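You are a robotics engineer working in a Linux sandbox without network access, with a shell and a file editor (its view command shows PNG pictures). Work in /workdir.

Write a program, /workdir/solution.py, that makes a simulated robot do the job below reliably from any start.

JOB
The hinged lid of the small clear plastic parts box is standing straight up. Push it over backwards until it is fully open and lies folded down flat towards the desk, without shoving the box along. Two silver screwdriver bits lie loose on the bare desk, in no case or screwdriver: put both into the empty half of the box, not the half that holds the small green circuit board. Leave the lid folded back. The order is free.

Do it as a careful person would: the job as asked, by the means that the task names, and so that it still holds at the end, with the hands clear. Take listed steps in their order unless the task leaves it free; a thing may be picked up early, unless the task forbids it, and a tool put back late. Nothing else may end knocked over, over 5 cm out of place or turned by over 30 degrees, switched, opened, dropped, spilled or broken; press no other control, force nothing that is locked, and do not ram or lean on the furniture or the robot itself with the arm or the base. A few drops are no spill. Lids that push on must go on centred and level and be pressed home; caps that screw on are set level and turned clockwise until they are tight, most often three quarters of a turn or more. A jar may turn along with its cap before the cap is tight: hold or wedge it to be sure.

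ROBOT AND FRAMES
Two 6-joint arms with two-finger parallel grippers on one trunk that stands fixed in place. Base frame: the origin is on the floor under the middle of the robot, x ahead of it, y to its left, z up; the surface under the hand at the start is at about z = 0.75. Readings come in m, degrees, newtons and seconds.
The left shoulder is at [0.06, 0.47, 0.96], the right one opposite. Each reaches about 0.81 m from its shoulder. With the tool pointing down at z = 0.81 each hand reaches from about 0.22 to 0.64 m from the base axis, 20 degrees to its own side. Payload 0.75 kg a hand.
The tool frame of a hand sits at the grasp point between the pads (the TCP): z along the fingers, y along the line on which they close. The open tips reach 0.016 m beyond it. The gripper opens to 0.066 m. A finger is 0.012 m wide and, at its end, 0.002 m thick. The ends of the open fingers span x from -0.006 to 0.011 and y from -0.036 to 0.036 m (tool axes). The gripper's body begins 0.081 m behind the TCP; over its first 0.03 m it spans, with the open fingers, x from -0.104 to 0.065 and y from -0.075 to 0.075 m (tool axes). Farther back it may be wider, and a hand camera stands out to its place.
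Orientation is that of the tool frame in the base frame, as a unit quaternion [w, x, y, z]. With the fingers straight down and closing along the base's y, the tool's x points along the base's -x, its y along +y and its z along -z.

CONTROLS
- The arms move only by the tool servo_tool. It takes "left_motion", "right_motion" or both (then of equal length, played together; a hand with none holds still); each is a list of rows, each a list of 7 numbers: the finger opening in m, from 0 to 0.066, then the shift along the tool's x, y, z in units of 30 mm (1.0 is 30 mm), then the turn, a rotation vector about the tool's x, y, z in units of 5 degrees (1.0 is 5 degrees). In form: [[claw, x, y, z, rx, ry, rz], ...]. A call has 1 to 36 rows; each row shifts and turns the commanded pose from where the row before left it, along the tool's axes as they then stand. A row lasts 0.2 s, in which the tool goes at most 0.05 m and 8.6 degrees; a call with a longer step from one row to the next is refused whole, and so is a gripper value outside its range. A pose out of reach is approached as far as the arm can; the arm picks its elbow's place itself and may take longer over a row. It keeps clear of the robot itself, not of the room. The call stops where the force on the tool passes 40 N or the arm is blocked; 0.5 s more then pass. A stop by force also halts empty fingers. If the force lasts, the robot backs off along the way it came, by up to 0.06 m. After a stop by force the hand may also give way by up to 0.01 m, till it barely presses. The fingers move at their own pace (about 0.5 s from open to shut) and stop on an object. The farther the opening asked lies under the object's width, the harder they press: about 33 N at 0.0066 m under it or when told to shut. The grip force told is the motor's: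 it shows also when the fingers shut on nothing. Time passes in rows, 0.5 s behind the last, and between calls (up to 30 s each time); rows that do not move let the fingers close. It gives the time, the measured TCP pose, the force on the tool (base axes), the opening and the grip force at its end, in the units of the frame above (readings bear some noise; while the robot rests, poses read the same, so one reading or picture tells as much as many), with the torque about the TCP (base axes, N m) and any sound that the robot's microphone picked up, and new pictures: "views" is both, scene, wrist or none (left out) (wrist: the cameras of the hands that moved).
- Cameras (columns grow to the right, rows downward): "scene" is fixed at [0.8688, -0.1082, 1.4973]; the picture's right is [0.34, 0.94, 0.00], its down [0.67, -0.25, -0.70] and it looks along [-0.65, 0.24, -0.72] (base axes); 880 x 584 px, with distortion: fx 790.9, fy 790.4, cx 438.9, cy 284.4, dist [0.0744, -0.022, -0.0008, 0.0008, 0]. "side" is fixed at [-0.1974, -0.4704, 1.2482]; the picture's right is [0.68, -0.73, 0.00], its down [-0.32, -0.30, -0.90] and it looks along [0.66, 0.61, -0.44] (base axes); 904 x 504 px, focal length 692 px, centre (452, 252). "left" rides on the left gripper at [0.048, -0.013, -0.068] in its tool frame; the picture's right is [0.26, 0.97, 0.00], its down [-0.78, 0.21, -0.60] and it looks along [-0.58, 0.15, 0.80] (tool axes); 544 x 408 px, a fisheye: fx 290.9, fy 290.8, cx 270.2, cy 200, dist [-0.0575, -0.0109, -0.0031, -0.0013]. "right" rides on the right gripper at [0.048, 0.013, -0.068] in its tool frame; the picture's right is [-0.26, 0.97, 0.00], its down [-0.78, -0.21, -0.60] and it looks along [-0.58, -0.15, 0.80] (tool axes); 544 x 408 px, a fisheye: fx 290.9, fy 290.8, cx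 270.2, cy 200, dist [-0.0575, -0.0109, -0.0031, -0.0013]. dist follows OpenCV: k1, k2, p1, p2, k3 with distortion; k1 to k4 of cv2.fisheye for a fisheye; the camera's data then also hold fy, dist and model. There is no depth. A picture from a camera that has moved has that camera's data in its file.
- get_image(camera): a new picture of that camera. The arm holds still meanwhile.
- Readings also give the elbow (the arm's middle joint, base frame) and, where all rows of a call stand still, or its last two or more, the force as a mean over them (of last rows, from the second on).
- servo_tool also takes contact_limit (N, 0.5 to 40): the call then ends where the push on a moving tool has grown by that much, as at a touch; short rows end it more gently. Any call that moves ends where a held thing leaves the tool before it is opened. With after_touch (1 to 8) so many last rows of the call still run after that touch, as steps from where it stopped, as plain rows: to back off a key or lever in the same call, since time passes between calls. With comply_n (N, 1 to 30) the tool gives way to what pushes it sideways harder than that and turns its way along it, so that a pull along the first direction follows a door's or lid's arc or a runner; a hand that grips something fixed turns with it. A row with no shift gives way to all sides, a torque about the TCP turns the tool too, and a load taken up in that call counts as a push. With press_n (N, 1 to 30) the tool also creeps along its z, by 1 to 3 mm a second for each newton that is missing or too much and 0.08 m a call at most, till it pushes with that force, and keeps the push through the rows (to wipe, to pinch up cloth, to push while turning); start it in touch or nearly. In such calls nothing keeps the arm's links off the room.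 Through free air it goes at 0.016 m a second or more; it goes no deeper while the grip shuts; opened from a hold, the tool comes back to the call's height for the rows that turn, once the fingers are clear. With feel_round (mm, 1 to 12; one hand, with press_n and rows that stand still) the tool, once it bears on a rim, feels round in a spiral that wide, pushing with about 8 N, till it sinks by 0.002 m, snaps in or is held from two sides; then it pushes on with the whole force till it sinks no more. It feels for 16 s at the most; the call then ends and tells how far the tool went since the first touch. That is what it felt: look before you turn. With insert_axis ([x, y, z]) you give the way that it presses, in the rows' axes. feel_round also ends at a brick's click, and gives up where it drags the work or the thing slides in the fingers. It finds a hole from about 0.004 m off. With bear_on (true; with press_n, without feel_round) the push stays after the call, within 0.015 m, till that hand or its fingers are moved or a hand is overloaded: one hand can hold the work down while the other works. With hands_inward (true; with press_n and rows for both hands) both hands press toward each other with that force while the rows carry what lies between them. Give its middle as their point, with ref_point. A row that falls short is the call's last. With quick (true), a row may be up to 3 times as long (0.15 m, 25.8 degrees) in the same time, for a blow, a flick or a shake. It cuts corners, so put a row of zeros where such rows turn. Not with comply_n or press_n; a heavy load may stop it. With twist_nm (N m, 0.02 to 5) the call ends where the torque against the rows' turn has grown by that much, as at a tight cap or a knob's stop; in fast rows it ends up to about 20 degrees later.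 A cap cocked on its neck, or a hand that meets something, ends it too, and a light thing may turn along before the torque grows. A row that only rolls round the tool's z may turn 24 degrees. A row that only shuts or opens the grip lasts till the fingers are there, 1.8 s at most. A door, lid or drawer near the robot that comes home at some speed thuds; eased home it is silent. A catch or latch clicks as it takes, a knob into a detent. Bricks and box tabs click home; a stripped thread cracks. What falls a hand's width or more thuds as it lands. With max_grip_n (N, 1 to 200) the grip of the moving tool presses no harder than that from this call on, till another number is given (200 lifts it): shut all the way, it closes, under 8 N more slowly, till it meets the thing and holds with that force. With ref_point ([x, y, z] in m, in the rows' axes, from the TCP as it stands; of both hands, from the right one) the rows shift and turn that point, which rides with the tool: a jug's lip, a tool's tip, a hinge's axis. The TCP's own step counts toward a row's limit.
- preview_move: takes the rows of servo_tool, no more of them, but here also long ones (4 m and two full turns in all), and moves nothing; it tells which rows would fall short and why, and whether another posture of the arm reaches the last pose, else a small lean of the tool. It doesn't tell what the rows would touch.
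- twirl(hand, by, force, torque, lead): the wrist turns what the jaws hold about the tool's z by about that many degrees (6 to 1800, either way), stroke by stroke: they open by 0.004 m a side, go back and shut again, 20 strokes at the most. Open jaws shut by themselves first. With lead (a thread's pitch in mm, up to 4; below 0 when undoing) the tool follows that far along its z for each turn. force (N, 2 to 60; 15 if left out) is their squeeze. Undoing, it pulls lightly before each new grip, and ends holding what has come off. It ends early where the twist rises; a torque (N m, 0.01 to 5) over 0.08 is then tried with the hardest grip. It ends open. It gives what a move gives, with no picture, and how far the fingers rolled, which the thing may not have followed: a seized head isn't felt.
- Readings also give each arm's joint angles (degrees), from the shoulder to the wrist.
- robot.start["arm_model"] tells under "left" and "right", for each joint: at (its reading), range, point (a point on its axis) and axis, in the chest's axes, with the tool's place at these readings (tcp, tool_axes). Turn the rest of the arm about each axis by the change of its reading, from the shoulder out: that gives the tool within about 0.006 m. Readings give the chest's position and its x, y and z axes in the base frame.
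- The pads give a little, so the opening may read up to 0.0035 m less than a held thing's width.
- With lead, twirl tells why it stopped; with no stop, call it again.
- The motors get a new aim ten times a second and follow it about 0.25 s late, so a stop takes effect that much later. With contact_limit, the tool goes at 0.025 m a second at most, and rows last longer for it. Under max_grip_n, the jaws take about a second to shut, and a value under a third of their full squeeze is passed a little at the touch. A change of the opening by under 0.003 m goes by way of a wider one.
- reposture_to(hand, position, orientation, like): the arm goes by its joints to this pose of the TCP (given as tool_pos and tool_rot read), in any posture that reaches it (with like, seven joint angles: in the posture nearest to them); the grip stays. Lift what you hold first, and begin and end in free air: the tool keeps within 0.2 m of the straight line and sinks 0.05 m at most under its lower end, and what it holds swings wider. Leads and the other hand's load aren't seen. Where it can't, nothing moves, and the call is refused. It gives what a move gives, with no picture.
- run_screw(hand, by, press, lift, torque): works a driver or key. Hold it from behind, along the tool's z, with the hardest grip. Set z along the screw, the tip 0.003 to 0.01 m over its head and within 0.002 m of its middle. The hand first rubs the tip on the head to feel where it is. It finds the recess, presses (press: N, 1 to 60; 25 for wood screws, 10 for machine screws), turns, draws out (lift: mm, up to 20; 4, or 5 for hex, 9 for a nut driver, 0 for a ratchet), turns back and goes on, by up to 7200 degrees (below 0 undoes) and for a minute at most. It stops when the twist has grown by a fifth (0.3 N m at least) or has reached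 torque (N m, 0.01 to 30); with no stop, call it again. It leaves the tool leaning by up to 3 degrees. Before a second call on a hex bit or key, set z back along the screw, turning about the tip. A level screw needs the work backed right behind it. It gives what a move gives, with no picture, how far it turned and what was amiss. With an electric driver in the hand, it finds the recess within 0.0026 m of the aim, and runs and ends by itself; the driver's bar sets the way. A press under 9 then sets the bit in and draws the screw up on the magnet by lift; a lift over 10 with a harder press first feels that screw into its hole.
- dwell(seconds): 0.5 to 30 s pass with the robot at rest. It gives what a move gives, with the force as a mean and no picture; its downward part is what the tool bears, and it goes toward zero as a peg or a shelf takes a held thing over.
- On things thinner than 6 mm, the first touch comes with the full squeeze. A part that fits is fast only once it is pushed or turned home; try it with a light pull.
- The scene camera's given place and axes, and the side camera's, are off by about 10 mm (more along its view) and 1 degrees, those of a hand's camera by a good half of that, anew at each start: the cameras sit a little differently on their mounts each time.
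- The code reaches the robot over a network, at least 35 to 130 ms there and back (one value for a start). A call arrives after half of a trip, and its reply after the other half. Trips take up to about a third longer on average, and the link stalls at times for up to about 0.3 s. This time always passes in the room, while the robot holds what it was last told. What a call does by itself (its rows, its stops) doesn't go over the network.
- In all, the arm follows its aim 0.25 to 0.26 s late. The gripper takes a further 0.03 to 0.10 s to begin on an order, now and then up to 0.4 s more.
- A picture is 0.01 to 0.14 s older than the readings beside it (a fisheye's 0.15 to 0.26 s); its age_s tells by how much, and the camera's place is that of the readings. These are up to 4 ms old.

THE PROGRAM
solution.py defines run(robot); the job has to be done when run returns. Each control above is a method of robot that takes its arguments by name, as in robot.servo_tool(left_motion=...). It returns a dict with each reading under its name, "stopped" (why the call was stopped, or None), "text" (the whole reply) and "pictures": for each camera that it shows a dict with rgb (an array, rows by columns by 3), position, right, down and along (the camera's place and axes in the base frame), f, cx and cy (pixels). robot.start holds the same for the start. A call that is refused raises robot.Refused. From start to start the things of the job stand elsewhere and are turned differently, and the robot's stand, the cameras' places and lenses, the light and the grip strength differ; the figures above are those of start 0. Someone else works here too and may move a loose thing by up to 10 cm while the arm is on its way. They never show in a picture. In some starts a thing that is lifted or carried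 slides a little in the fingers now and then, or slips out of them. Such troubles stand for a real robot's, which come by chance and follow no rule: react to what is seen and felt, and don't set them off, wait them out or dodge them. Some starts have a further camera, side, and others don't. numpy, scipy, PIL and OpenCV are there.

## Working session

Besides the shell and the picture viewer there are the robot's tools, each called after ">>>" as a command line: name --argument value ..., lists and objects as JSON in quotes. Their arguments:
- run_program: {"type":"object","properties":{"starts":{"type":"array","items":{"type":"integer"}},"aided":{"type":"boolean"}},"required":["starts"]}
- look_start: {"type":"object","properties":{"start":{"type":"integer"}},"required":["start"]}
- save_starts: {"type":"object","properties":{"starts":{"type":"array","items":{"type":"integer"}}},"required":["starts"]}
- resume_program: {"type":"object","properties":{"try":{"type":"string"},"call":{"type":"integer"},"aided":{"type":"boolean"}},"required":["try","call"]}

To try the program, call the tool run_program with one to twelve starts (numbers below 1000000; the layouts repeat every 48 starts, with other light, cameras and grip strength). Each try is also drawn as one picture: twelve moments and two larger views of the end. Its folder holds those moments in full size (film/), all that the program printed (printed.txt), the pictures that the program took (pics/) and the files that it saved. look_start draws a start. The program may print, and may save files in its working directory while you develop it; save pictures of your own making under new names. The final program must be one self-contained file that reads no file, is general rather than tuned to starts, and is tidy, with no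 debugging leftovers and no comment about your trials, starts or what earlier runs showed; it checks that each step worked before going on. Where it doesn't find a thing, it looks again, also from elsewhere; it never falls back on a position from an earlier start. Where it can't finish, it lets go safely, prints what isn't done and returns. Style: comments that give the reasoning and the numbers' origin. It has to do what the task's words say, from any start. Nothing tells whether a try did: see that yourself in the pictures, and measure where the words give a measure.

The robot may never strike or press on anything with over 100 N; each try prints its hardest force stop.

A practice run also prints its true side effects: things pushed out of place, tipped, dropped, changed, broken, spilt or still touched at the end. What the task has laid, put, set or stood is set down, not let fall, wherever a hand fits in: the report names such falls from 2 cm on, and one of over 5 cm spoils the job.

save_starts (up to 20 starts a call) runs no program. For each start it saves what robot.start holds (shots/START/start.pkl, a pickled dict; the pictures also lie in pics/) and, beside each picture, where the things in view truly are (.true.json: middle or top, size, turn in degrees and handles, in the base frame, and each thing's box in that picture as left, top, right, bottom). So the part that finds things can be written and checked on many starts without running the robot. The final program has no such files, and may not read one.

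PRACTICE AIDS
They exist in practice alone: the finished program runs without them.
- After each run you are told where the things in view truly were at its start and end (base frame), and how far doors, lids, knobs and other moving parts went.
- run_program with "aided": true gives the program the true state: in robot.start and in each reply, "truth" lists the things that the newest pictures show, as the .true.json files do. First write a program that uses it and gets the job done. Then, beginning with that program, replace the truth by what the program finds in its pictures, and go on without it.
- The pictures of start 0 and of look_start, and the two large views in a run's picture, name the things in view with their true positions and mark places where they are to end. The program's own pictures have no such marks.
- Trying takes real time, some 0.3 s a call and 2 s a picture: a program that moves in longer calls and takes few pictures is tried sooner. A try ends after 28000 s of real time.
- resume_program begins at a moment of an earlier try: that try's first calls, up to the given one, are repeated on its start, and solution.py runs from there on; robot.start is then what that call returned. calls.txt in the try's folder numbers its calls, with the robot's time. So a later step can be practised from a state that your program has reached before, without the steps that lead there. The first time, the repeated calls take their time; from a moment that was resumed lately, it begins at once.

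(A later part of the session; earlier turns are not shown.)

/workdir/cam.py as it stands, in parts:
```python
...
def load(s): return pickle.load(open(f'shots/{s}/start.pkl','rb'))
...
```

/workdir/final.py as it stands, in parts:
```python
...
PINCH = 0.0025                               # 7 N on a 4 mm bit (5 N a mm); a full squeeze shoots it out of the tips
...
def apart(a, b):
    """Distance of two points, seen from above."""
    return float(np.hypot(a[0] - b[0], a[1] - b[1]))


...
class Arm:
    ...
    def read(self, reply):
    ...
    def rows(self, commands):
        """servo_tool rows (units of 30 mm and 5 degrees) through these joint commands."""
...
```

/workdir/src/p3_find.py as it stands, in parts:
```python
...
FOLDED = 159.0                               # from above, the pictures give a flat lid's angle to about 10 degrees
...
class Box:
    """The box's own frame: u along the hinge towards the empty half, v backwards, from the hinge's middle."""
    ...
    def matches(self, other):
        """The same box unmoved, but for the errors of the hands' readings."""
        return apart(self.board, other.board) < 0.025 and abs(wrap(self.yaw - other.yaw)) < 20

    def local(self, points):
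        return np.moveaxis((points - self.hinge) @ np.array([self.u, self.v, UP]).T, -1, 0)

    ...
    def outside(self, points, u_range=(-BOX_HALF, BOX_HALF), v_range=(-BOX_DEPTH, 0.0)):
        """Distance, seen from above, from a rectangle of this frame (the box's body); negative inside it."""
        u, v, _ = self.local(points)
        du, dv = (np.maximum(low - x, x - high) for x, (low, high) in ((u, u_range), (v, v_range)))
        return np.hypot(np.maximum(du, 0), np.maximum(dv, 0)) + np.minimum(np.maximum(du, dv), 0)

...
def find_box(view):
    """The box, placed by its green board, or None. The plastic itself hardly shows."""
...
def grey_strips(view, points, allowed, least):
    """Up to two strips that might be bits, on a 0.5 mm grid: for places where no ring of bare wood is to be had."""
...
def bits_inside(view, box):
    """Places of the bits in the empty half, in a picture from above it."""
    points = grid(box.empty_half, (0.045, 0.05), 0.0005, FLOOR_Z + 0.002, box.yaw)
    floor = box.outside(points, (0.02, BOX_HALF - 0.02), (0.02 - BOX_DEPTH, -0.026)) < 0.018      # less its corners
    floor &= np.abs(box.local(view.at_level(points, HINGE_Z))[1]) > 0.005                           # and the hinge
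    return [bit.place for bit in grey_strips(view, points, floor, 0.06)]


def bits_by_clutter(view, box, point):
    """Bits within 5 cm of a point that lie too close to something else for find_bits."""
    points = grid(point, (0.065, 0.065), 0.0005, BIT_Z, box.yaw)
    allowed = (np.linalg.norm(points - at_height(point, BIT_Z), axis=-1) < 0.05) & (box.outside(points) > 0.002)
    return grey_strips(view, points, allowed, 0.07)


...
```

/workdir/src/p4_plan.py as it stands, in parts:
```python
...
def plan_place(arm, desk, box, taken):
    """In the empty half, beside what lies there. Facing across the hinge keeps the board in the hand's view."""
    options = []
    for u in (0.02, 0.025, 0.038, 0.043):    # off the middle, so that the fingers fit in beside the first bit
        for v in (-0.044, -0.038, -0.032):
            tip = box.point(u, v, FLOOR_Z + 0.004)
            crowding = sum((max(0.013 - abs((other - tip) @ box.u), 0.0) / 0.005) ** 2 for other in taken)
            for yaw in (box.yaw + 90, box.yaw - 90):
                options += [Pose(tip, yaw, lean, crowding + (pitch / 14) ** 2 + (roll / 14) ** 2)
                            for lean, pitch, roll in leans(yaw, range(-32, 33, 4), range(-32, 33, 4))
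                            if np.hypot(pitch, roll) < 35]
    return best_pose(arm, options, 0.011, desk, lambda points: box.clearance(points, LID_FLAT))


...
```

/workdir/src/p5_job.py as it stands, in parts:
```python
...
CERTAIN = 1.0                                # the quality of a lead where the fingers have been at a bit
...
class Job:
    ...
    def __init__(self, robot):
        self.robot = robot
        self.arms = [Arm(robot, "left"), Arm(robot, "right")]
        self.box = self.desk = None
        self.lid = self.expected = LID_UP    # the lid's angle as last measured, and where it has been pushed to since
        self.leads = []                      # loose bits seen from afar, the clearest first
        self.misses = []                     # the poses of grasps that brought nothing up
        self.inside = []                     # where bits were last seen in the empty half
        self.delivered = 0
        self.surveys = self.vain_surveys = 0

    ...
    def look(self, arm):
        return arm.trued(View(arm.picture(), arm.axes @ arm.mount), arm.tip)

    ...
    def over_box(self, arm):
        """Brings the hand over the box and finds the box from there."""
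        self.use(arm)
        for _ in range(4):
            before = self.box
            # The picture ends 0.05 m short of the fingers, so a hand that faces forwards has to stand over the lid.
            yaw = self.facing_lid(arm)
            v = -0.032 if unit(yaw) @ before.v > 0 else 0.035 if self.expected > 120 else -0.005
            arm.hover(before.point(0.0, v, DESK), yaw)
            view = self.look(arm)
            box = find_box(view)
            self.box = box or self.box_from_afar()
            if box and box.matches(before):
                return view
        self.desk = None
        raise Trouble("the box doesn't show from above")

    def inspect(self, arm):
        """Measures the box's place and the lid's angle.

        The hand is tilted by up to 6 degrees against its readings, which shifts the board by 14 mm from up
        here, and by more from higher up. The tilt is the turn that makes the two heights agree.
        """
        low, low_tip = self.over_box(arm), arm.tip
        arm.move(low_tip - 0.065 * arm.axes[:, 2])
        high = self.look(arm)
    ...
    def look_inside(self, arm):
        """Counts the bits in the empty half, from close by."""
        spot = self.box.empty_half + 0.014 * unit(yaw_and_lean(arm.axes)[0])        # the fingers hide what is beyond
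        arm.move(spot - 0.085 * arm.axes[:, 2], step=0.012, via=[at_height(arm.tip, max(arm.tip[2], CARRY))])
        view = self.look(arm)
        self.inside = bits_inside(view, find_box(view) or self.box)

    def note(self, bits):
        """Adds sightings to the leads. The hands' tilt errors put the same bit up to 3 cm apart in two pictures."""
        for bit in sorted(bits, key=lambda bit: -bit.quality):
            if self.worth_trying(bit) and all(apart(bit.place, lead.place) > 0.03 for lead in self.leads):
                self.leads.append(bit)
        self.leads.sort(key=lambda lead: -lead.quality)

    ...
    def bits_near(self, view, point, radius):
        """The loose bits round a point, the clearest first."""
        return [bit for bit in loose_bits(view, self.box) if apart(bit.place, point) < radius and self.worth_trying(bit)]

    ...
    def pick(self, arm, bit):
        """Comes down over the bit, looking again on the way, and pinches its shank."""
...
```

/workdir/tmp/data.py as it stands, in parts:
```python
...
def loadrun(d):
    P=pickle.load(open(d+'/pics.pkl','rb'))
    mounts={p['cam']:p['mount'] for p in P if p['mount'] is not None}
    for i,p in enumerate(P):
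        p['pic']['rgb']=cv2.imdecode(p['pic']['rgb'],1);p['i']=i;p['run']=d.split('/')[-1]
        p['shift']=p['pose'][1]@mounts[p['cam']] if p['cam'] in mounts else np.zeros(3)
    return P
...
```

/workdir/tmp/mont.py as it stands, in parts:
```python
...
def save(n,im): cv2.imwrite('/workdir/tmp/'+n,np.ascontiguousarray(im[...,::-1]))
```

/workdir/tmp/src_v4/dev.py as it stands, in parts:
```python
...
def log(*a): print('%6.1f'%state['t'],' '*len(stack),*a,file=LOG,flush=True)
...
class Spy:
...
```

```bash
cd /workdir/tmp && cat > z1.py <<'EOF'
from data import *
P=loadrun('/workdir/runs/021_start291')
save('a.png',np.hstack([cv2.resize(P[i]['pic']['rgb'][20:220,150:350],None,fx=2,fy=2,interpolation=cv2.INTER_CUBIC) for i in (33,34,35,39)]))
EOF
python z1.py; awk '$1>=164 && $1<=185' ../runs/021_start291/dev.txt | grep -E "pic|trace|pick" | cut -c1-150; grep "plan_grasp" ../runs/021_start291/dev.txt | tail -3; cat ../src/p2_view.py
```

```text
 164.5   pic 36
 164.5   > pick  left Bit([0.5549 0.2552] ax83 q0.18)
 171.8    pic 37
 171.8    < trace_bit [Bit([0.5538 0.2572] ax80 q0.90), -0.635]
 173.3    pic 38
 173.3    < trace_bit [Bit([0.5530 0.2568] ax80 q0.93), -0.625]
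 174.9    pic 39
 174.9    < trace_bit [Bit([0.5530 0.2571] ax80 q0.93), -0.964]
 183.0     pic 40
 183.0     < trace_bit [Bit([0.5537 0.2565] ax80 q0.91), -1.074]
  92.9    < plan_grasp Pose([0.3545 -0.1736 0.7500] yaw47 lean[ -7. -14.] c4.0)
 147.7    < plan_grasp Pose([0.5546 0.2548 0.7500] yaw68 lean[-4.  2.] c7.1)
 164.5    < plan_grasp Pose([0.5549 0.2552 0.7500] yaw98 lean[-9.  4.] c9.9)
from p1_motion import *
import copy
# ---8<---

BENCH_MIDDLE, BENCH_HALF = np.array([0.47, 0.0, DESK]), (0.32, 0.6)      # all of the desk that a hand can get to

# Outline of a fingertip as the hand camera sees it: outer edge, near corner, far corner, inner edge (tool frame).
FINGER_OUTLINE = np.array([[0.0155, 0.009, -0.009], [0.008, 0.0, 0.016], [-0.002, 0.0, 0.016],
                           [-0.0115, 0.0025, -0.009]])


def grid(centre, half, step, z, yaw=0.0):
    """Level grid of points; its rows follow one another along heading `yaw`, its columns to the left of that."""
    along, across = (np.arange(-round(size / step), round(size / step) + 1) * step for size in half)
    return at_height(centre, z) + along[:, None, None] * unit(yaw) + across[None, :, None] * unit(yaw + 90)


def colours(rgb):
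    """Four layers: how much greyer than the desk a pixel is, how much greener, whether it is bare wood, how bright.

    Ratios of the channels don't change with light and shade, and taking them against the desk's own removes
    the camera's colour cast. In log(red / blue), steel is 0.15 to 0.3 greyer than the wood.
    """
    red, green, blue = np.log(rgb + 6.0).transpose(2, 0, 1)
    warm, yellow = red - blue, green - blue
    clipped = rgb > 250
    brown = (warm > 0.15) & (yellow > 0.35 * warm) & (yellow < 0.95 * warm) & (green > np.log(70)) & ~clipped[..., 0]
    if brown.sum() > 500:                    # lamplight makes grey things brown too, but the wood is the warmest
        brown &= np.abs(warm - np.percentile(warm[brown], 85)) < 0.12
    desk_warm, desk_yellow = (np.median(warm[brown]), np.median(yellow[brown])) if brown.sum() > 500 else (0.4, 0.24)
    less_warm, less_yellow = desk_warm - warm, desk_yellow - yellow
    # Under the lamp red clips first: then green against blue tells (0.6 as strongly); after green, only white does.
    grey = np.where(clipped[..., 0], np.minimum(less_warm, less_yellow / 0.6), less_warm)
    glare = cv2.medianBlur(rgb[..., 1].astype(np.uint8), 31) > 236
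    grey[glare & clipped[..., 1] & ~clipped[..., 2]] = 0.0
    greenness = np.where(clipped[..., 0], 0.0, less_warm - less_yellow)
    grey, greenness = (cv2.GaussianBlur(layer, (0, 0), 0.7) for layer in (grey, greenness))
    wood = (np.abs(grey) < 0.12) & (np.abs(greenness) < 0.1) & (green > np.log(45))
    return np.dstack([grey, greenness, wood, rgb.mean(axis=2)]).astype(np.float32)


class View:
    """A picture with its camera: maps between points in the base frame and pixels."""

    def __init__(self, picture, shift=(0.0, 0.0, 0.0)):
        self.rgb = np.asarray(picture["rgb"], np.float32)
        self.place = np.array(picture["position"]) + shift
        self.axes = Rotation.from_matrix([picture["right"], picture["down"], picture["along"]]).as_matrix()
        self.focal = np.array([picture["f"], picture.get("fy", picture["f"])])
        self.centre = np.array([picture["cx"], picture["cy"]])
        self.fisheye = picture.get("model") == "fisheye"
        self.dist = np.r_[picture.get("dist", []), np.zeros(5)]
        self.layers = colours(self.rgb)

    def pixels(self, points):
        """Where points show. Those far off the lens's axis, where its formula folds over, go off the picture."""
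        x, y, z = np.moveaxis((np.asarray(points) - self.place) @ self.axes.T, -1, 0)
        radius = np.hypot(x, y) + 1e-9
        angle, d = np.arctan2(radius, z), self.dist
        if self.fisheye:
            bent = angle * np.polyval([d[3], d[2], d[1], d[0], 1.0], angle ** 2)
            flat, seen = np.stack([x, y], -1) * (bent / radius)[..., None], angle < 1.0
        else:
            x, y = x / z, y / z
            r2 = x * x + y * y
            gain = np.polyval([d[4], d[1], d[0], 1.0], r2)
            flat = np.stack([x * gain + 2 * d[2] * x * y + d[3] * (r2 + 2 * x * x),
                             y * gain + 2 * d[3] * x * y + d[2] * (r2 + 2 * y * y)], -1)
            seen = angle < 0.9
        return np.where(seen[..., None], flat * self.focal + self.centre, -100.0)

    def sample(self, points, image=None):
        """The layers' (or another image's) values at a grid of points; zero where the picture doesn't show them."""
        where = self.pixels(points).astype(np.float32)
        return cv2.remap(self.layers if image is None else image, where[..., 0], where[..., 1], cv2.INTER_LINEAR)

    def field(self, z):
        """A 1 mm grid over the part of the desk that this camera shows sharply enough."""
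        if not self.fisheye:
            return grid(BENCH_MIDDLE, BENCH_HALF, 0.001, z)
        height = self.place[2] - z
        return grid(self.place + 0.8 * height * self.axes[2], (0.85 * height + 0.02,) * 2, 0.001, z)

    def shows(self, points, tip, axes):
        """Whether points are in the picture, and seen in front of the hand's open fingertips or between them."""
        x, y, _ = np.moveaxis((self.at_level(points, tip[2]) - tip) @ axes, -1, 0)
        framed = self.sample(points, np.ones_like(self.rgb[..., 0])) > 0.99
        return framed & ((x > 0.014) | (np.abs(y) < OPEN / 2 - 0.008))

    def turned(self, pivot, turn):
        """The same picture, its camera turned about a point."""
        view = copy.copy(self)
        view.place, view.axes = pivot + turn.apply(self.place - pivot), turn.apply(self.axes)
        return view

    def at_level(self, points, z):
        """Where the lines of sight to points cross the height z."""
        return self.place + (points - self.place) * (z - self.place[2]) / (points[..., 2:] - self.place[2])


def finger_shift(pictures, tcp, axes):
    """How far the hand camera sits from its given place (tool frame), found from the open fingertips.

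    The camera's mount is off by some 5 mm, more than a bit is wide. The fingers stay put in its pictures
    while the desk passes behind them, so in the brightest value of each pixel they alone are dark.
    """
    view = View(pictures[-1])
    bright = np.log(np.max([np.mean(picture["rgb"], axis=2) for picture in pictures], axis=0) + 20.0)
    apexes, found = [], []
    for side in (-1.0, 1.0):
        outline = tcp + (FINGER_OUTLINE + [0.0, OPEN / 2, 0.0]) * [1.0, side, 1.0] @ axes.T
        corners = view.pixels(outline)
        wedge = np.zeros((101, 101), np.uint8)
        cv2.fillPoly(wedge, [np.round((corners - corners[1] + 50) * 16).astype(np.int32)], 1, shift=4)
        rim = cv2.morphologyEx(wedge, cv2.MORPH_GRADIENT, cv2.getStructuringElement(cv2.MORPH_ELLIPSE, (7, 7)))
        rim = rim * (np.hypot(*np.mgrid[-50:51, -50:51]) < 30)
        inside, outside = rim * wedge, rim * (1 - wedge)
        contrast = cv2.filter2D(bright, -1, outside / outside.sum() - inside / inside.sum())
        rows, columns = np.indices(contrast.shape)
        contrast[np.hypot(columns - corners[1, 0], rows - corners[1, 1]) > 55] = -1.0
        apexes.append(outline[1])
        found.append(np.unravel_index(contrast.argmax(), contrast.shape)[::-1])
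    fit = least_squares(lambda shift: (view.pixels(apexes - axes @ shift) - found).ravel(), np.zeros(3), x_scale=1e-3)
    # The mount is off by 6 mm or so along each axis; four times that, or a poor fit, means the tips weren't seen.
    return fit.x if np.abs(fit.x).max() < 0.025 and np.abs(fit.fun).max() < 4.0 else None
```

View /workdir/tmp/a.png

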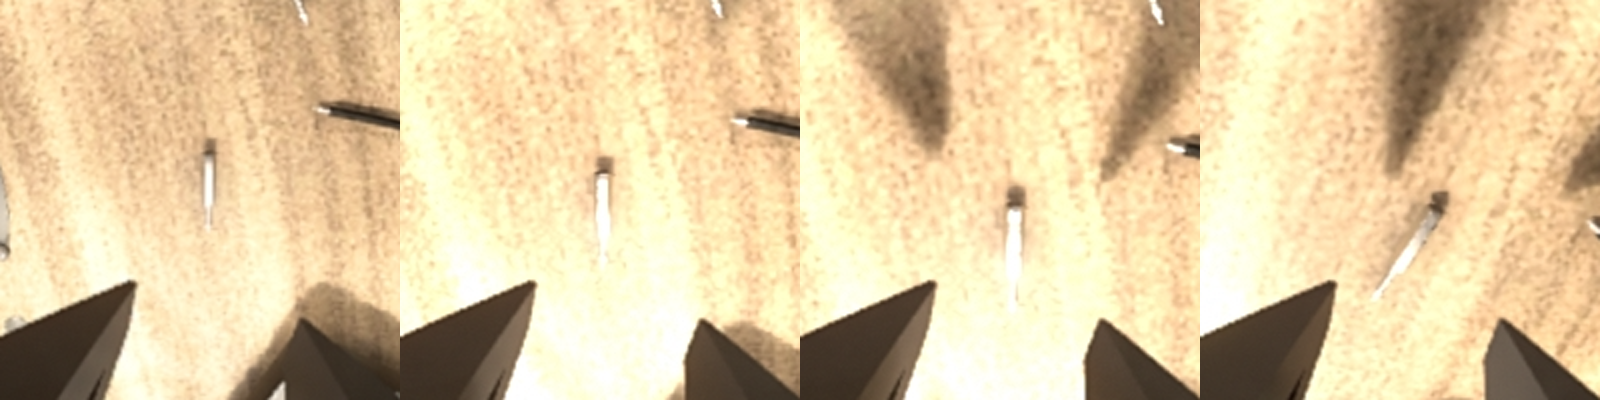

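```bash
cd /workdir && python - <<'EOF'
def sub(f,a,b):
    s=open(f).read(); assert s.count(a)==1,(f,a,s.count(a)); open(f,'w').write(s.replace(a,b))
sub('src/p3_find.py','''    """Places of the bits in the empty half, in a picture from above it."""''','''    """How far from the divider each bit in the empty half lies, in a picture from above it."""''')
sub('src/p3_find.py','''    return [bit.place for bit in grey_strips(view, points, floor, 0.06)]''','''    return [box.local(bit.place)[0] for bit in grey_strips(view, points, floor, 0.06)]''')
sub('src/p4_plan.py','''            crowding = sum((max(0.013 - abs((other - tip) @ box.u), 0.0) / 0.005) ** 2 for other in taken)
''','')
sub('src/p4_plan.py','''    for u in (0.02, 0.025, 0.038, 0.043):    # off the middle, so that the fingers fit in beside the first bit
''','''    for u in (0.02, 0.025, 0.038, 0.043):    # off the middle, so that the fingers fit in beside the first bit
        crowding = sum((max(0.014 - abs(other - u), 0.0) / 0.004) ** 2 for other in taken)
''')
sub('src/p5_job.py','''        self.inside = []                     # where bits were last seen in the empty half''','''        self.inside = []                     # the bits last seen in the empty half, by their distance from the divider''')
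sub('src/p5_job.py','''        view = self.look(arm)
        bits = self.bits_near(view, lead.place, 0.13)
        self.note(bits)
        bit = next((bit for bit in bits if apart(bit.place, lead.place) < 0.04), None)
        if bit is None and lead.quality == CERTAIN:
            bit = next(filter(self.worth_trying, bits_by_clutter(view, find_box(view) or self.box, lead.place)), None)
        if bit:
            self.pick(arm, bit)
''','''        view = self.look(arm)
        box = find_box(view) or self.box
        if not box.matches(self.box):        # someone has moved it
            self.box = box
        bits = self.bits_near(view, lead.place, 0.13)
        self.note(bits)
        bit = next((bit for bit in bits if apart(bit.place, lead.place) < 0.04), None)
        if bit is None and lead.quality == CERTAIN:
            bit = next(filter(self.worth_trying, bits_by_clutter(view, box, lead.place)), None)
        if bit:
            self.pick(arm, bit)
        elif lead.quality == CERTAIN and self.lid >= FOLDED and box.outside(lead.place) < 0.03:
            self.over_box(arm)               # it may have slipped out of the fingers into the box
            self.look_inside(arm)
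            self.delivered += len(self.inside) > self.delivered
''')
EOF
cat >> src/dev.py <<'EOF'

# ---- injected faults (practice only), chosen by the start number in the folder's name
import os,re,json
_m=re.search(r'start(\d+)',os.getcwd());log('cwd',os.getcwd())
def faults(robot):
    try: table=json.load(open('/workdir/src/faults.json'))
    except Exception: return []
    key='%.4f'%robot.start['left_tool_pos'][0]+'%.4f'%robot.start['right_tool_pos'][1]
    log('key',key)
    return table.get(_m.group(1) if _m else '',table.get(key,[]))
_run=run
def run(robot):
    F=[dict(f) for f in faults(robot)];count={}
    def due(kind):
        count[kind]=count.get(kind,0)+1
        return next((f for f in F if f['kind']==kind and f['n']==count[kind]),None)
    real=Spy.servo_tool;armed={}
    def servo(s,**k):
        side='left' if 'left_motion' in k else 'right';rows=k[side+'_motion']
        f=armed.get('slip')
        if f and stack and stack[-1]==f['in'] and len(rows)>5:
            armed.pop('slip');n=max(1,int(f['share']*(len(rows)-1)))
            real(s,**{side+'_motion':rows[:n]+[[PINCH,0,0,0,0,0,0]]})
            real(s,**{side+'_motion':[[0.012,0,0,0,0,0,0]]*2})
            rep=dict(real(s,**{side+'_motion':[[PINCH,0,0,0,0,0,0]]*2}));rep['stopped']='INJECTED slip';log('INJECT slip')
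            return rep
        return real(s,**k)
    Spy.servo_tool=servo
    def wrapm(name,fn):
        old=getattr(Job,name)
        setattr(Job,name,lambda self,*a:old(self,*fn(self,*a)))
    def on_deliver(self,arm):
        f=due('slip')
        if f: armed['slip']=f
        f=due('box_deliver')
        if f: self.box=Box(self.box.board+[*f['by'],0],self.box.yaw+f.get('turn',0));log('INJECT box')
        return (arm,)
    def on_fetch(self,lead):
        f=due('lead')
        if f: lead=lead._replace(place=lead.place+[*f['by'],0]);log('INJECT lead')
        return (lead,)
    def on_pick(self,arm,bit):
        f=due('pick')
        if f: bit=bit._replace(place=bit.place+[*f['by'],0]);log('INJECT pick')
        return arm,bit
    def on_lid(self):
        f=due('box_lid')
        if f: self.box=Box(self.box.board+[*f['by'],0],self.box.yaw+f.get('turn',0));log('INJECT box')
        return ()
    wrapm('deliver',on_deliver);wrapm('fetch',on_fetch);wrapm('pick',on_pick);wrapm('open_lid',on_lid)
    _run(robot)
EOF
cat > src/faults.json <<'EOF'
{"316":[{"kind":"slip","n":1,"in":"carry","share":0.5},{"kind":"slip","n":3,"in":"carry","share":0.45}],
 "322":[{"kind":"slip","n":1,"in":"set_down","share":0.4},{"kind":"lead","n":3,"by":[0.03,-0.09]}],
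 "323":[{"kind":"box_lid","n":1,"by":[0.09,0.03],"turn":25},{"kind":"slip","n":2,"in":"carry","share":0.8}],
 "327":[{"kind":"lead","n":1,"by":[0.09,0.04]},{"kind":"box_deliver","n":2,"by":[0.09,-0.03]}],
 "329":[{"kind":"pick","n":1,"by":[0.04,0.03]},{"kind":"slip","n":2,"in":"set_down","share":0.4}],
 "330":[{"kind":"slip","n":1,"in":"carry","share":0.85},{"kind":"slip","n":3,"in":"carry","share":0.2}]}
EOF
python -c "import ast;[ast.parse(open('/workdir/src/'+f+'.py').read()) for f in ('dev','p3_find','p4_plan','p5_job')]"; python build.py dev
```

```text
(no output)
```

>>> run_program --starts '[316]' --aided true

```text
start 316: the program ran to its end; ended at 290 s after 206 calls; force stops 1, the hardest at 40 N; side effects: none; picture: runs/022_start316/film.png
truly, at the start (base frame, m): clear parts box lid middle [0.285, -0.057, 0.811], turned to 95.0 degrees (shut 0.0, open 170.0); 1.8 mm flat bit middle [0.299, -0.227, 0.752], turned -60.0 degrees; clear parts box top [0.32, -0.095, 0.752], turned 7.0 degrees; 1.8 mm cross bit middle [0.506, 0.204, 0.752], turned 174.0 degrees; clear parts box middle [0.291, -0.098, 0.761], turned 7.0 degrees; rear right second propeller blade middle [0.263, 0.164, 0.8], turned to -0.0 degrees (shut 0.0, open 360.0); spare motor board middle [0.26, -0.101, 0.755], turned 97.0 degrees; screw of the rear right second propeller blade middle [0.266, 0.19, 0.801], turned -90.0 degrees; rear right first propeller blade middle [0.289, 0.198, 0.8], turned to 0.0 degrees (shut 0.0, open 360.0); front right second propeller blade middle [0.396, 0.182, 0.821], turned to -0.0 degrees (shut 0.0, open 360.0); rear right motor middle [0.262, 0.197, 0.794], turned to 0.0 degrees (shut 0.0, open 360.0); front right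 motor middle [0.388, 0.212, 0.815], turned to 0.0 degrees (shut 0.0, open 360.0); rear right drone arm middle [0.273, 0.219, 0.785], turned to 0.0 degrees (shut 0.0, open 100.0); soldering station middle [0.335, -0.35, 0.796], turned 90.0 degrees; front right first propeller blade middle [0.413, 0.22, 0.821], turned to -0.0 degrees (shut 0.0, open 360.0); pry tool middle [0.361, 0.112, 0.771], turned -90.0 degrees
truly, at the end (base frame, m): clear parts box lid middle [0.279, -0.023, 0.78], turned to 170.0 degrees (shut 0.0, open 170.0); 1.8 mm flat bit middle [0.328, -0.09, 0.754], turned -175.0 degrees; clear parts box top [0.318, -0.094, 0.752], turned 8.0 degrees; 1.8 mm cross bit middle [0.319, -0.098, 0.754], turned -174.0 degrees; front left second propeller blade middle [0.359, 0.36, 0.821], turned to 0.0 degrees (shut 0.0, open 360.0); front left first propeller blade middle [0.36, 0.369, 0.819], turned to 0.0 degrees (shut 0.0, open 360.0); front left motor middle [0.371, 0.388, 0.814], turned to -0.0 degrees (shut 0.0, open 360.0); front left drone arm middle [0.367, 0.374, 0.8], turned to 0.0 degrees (shut 0.0, open 100.0); soldering station middle [0.335, -0.35, 0.796], turned 90.0 degrees; rear left first propeller blade middle [0.252, 0.352, 0.799], turned to 0.0 degrees (shut 0.0, open 360.0); chipped propeller blade middle [0.233, 0.348, 0.8], turned to -0.0 degrees (shut 0.0, open 360.0); camera drone middle [0.337, 0.295, 0.789], turned -87.0 degrees; rear left motor middle [0.242, 0.377, 0.793], turned to 0.0 degrees (shut 0.0, open 360.0); rear left drone arm middle [0.257, 0.359, 0.784], turned to 0.0 degrees (shut 0.0, open 100.0); soldering station power button middle [0.395, -0.381, 0.783], slid to -0.0 (shut 0.0, open 0.002); drone camera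 middle [0.401, 0.304, 0.791], turned to 0.0 degrees (shut 0.0, open -85.0)
truly, parts that move: clear parts box lid turns from 0 (shut) to 170 (open) degrees: 95 at the start, 95 to 170 on the way, 170 at the end; rear right second propeller blade turns from 0 (shut) to 360 (open) degrees: -0 at the start, -0 to -0 on the way, -0 at the end; rear right first propeller blade turns from 0 (shut) to 360 (open) degrees: 0 at the start, 0 to 0 on the way, 0 at the end; front right second propeller blade turns from 0 (shut) to 360 (open) degrees: -0 at the start, -0 to -0 on the way, -0 at the end; rear right motor turns from 0 (shut) to 360 (open) degrees: 0 at the start, 0 to 0 on the way, 0 at the end; front right motor turns from 0 (shut) to 360 (open) degrees: 0 at the start, 0 to 0 on the way, 0 at the end; rear right drone arm turns from 0 (shut) to 100 (open) degrees: 0 at the start, 0 to 0 on the way, 0 at the end; front right first propeller blade turns from 0 (shut) to 360 (open) degrees: -0 at the start, -0 to -0 on the way, -0 at the end
Setback: the right arm stopped: INJECTED slip.
Setback: the right arm stopped: stopped in row 1 (right hand): the force on the tool passed its limit at 40 N (the readings are from after the stop); the commanded pose is now the measured one.
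Setback: the left arm stopped: INJECTED slip.
Done: the lid lies flat and both bits are in the box.
```

```bash
cd /workdir/runs && head -3 022_start316/dev.txt | cut -c1-200; grep -E "INJECT|plan_stopover|<inspect|<survey|> pick|!|> fetch|> set_down|tip_lid|raise_lid|fold_lid|<inside" 022_start316/dev.txt | cut -c1-170
```

```text
   0.0  cwd /workdir/runs/022_start316
   0.0  key 0.2730-0.1515
   0.0  > survey 
  41.2  <survey Box([0.2824 -0.0640] 9) [Bit([0.2920 -0.2264] ax-148 q0.18), Bit([0.5071 0.2040] ax82 q0.17), Bit([0.5969 0.3654] ax93 q0.13)] ['[0.0020 0.0079 -0.0032]',
  48.4   <inspect Box([0.2854 -0.0611] 10) lid 93.68280468063318 tilt [-1.2 -1.8]
  62.1   <inspect Box([0.2848 -0.0628] 10) lid 93.97815944614977 tilt [-1.4 -1.2]
  62.1   > fold_lid  right
  82.2   <inspect Box([0.2838 -0.0623] 10) lid 170.0 tilt [-1.1 -1.2]
  82.2  > fetch  Bit([0.2920 -0.2264] ax-148 q0.18)
  85.5   > pick  right Bit([0.3018 -0.2271] ax-148 q0.18)
 115.6     INJECT slip
 115.6    ! carry Trouble('the right arm stopped: INJECTED slip')
 115.6  > fetch  Bit([0.3288 -0.1719] ax0 q1.00)
 120.0   > pick  right Bit([0.3315 -0.1692] ax68 q0.17)
 137.5   ! pick Trouble('the right arm stopped: stopped in row 1 (right hand): the force on the tool passed its limit at 40 N (the readings are from after the stop); the 
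 137.5  > fetch  Bit([0.3321 -0.1700] ax67 q1.00)
 142.6   > pick  right Bit([0.3293 -0.1665] ax68 q0.16)
 179.2    > set_down  right Pose([0.3296 -0.0988 0.7560] yaw100 lean[3. 5.] c0.2)
 193.9    <inside [0.040]
 193.9  > fetch  Bit([0.5071 0.2040] ax82 q0.17)
 203.7   > pick  left Bit([0.5120 0.2039] ax81 q0.17)
 231.5     INJECT slip
 231.5    ! carry Trouble('the left arm stopped: INJECTED slip')
 231.5  > fetch  Bit([0.5362 0.0259] ax0 q1.00)
 237.5   > pick  left Bit([0.5447 0.0305] ax-162 q0.16)
 261.3    > set_down  left Pose([0.3111 -0.1138 0.7560] yaw-88 lean[  1. -20.] c19.4)
 273.0    <inside [0.037, 0.028]
 285.8  <inspect Box([0.2838 -0.0611] 10) lid 169.90874925508615 tilt [-1.2 -2. ]
```

```bash
cd /workdir/runs && awk '$1>=120 && $1<=143' 022_start316/dev.txt | cut -c1-160; grep -l "force on the tool passed" 0{15,16,17,18,19,20,21}_*/dev.txt; ls -d 0{16,17,18,19,20,21}_* | wc -l
```

```text
 120.0   . r [0.3287 -0.1722 0.8859] w0.0655 g0 [11.9, 13.6, -1.8]  
 120.0   pic 31 lid 170.0 [0.286, -0.06, 0.773] 7.0 f [0.33, -0.168, 0.752] c [0.506, 0.204, 0.752]
 120.0   > bits_near   [0.3288 -0.1719 0.7520] 0.130
 120.0   < bits_near [Bit([0.3315 -0.1692] ax68 q0.17)]
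 120.0   > pick  right Bit([0.3315 -0.1692] ax68 q0.17)
 120.0    < plan_grasp Pose([0.3315 -0.1692 0.7500] yaw68 lean[2. 5.] c0.2)
 122.0    . r [0.3323 -0.1706 0.8844] w0.0297 g0 [10.7, 11.6, -1.6]  
 123.8    . r [0.3332 -0.1692 0.8288] w0.0297 g0 [1.8, 2.1, 6.6]  
 123.8    pic 32 lid 170.0 [0.286, -0.06, 0.773] 7.0 f [0.33, -0.168, 0.752] c [0.506, 0.204, 0.752]
 123.8    > bits_near   [0.3315 -0.1692 0.7520] 0.025
 123.8    < bits_near [Bit([0.3327 -0.1691] ax67 q0.17)]
 123.8    < trace_bit [Bit([0.3322 -0.1703] ax67 q0.89), 2.535]
 125.5    . r [0.3320 -0.1702 0.7957] w0.0297 g0 [1.1, 1.8, 5.7]  
 125.5    pic 33 lid 170.0 [0.286, -0.06, 0.773] 7.0 f [0.33, -0.168, 0.752] c [0.506, 0.204, 0.752]
 125.5    < trace_bit [Bit([0.3322 -0.1703] ax67 q0.88), 2.195]
 127.0    . r [0.3309 -0.1694 0.7716] w0.0297 g0 [0.7, 1.1, 5.8]  
 127.0    pic 34 lid 170.0 [0.286, -0.06, 0.773] 7.0 f [0.33, -0.168, 0.752] c [0.506, 0.204, 0.752]
 127.0    < trace_bit [Bit([0.3321 -0.1700] ax67 q0.88), 1.909]
 127.0    > straddle  right Bit([0.3321 -0.1700] ax67 q0.88) Pose([0.3315 -0.1692 0.7500] yaw68 lean[2. 5.] c0.2) 0.004
 129.3     . r [0.3334 -0.1644 0.7575] w0.0201 g0 [0.3, 1.6, 5.4]  
 129.3     > lower right 0.742
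 130.3      . r [0.3327 -0.1652 0.7546] w0.0201 g0 [0.0, 0.8, 6.0]  
 131.2      . r [0.3325 -0.1653 0.7521] w0.0201 g0 [-0.5, 0.1, 5.8]  
 132.2      . r [0.3325 -0.1653 0.7516] w0.0197 g0 [-0.5, -0.8, 9.9]  
 133.2      . r [0.3326 -0.1652 0.7516] w0.0197 g0 [-1.6, -2.4, 13.8]  
 133.2     pic 35 lid 170.0 [0.286, -0.06, 0.773] 7.0 f [0.33, -0.168, 0.752] c [0.506, 0.204, 0.752]
 133.2     < trace_bit [Bit([0.3320 -0.1702] ax67 q0.85), 1.363]
 134.5    . r [0.3298 -0.1633 0.7513] w0.0081 g2 [-3.8, -1.3, 15.8]  
 134.5    > lower right 0.749
 135.5     . r [0.3299 -0.1632 0.7513] w0.0081 g2 [-5.2, -2.8, 17.5]  
 136.4     . r [0.3302 -0.1631 0.7513] w0.0081 g2 [-6.6, -4.0, 21.9]  
 137.5    . r [0.3309 -0.1625 0.7516] w0.0054 g0 [-3.4, -2.5, -1.4] stopped in row 1 (right hand): the force on the tool passed its limit at 40 N (the readings 
 137.5   ! pick Trouble('the right arm stopped: stopped in row 1 (right hand): the force on the tool passed its limit at 40 N (the readings are from after the s
 137.5  > fetch  Bit([0.3321 -0.1700] ax67 q1.00)
 140.9   . r [0.3298 -0.1643 0.8838] w0.0018 g0 [0.1, -0.4, -9.8]  
 142.6   . r [0.3324 -0.1693 0.8875] w0.0657 g0 [-9.6, -10.7, -0.8]  
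 142.6   pic 36 lid 170.0 [0.286, -0.06, 0.773] 7.0 f [0.327, -0.166, 0.752] c [0.506, 0.204, 0.752]
 142.6   > bits_near   [0.3321 -0.1700 0.7520] 0.130
 142.6   < bits_near [Bit([0.3293 -0.1665] ax68 q0.16)]
 142.6   > pick  right Bit([0.3293 -0.1665] ax68 q0.16)
 142.6    < plan_grasp Pose([0.3293 -0.1665 0.7500] yaw-97 lean[ 0. -0.] c0.4)
016_start101/dev.txt
020_start128/dev.txt
54grep: 015_*/dev.txt: No such file or directory
```

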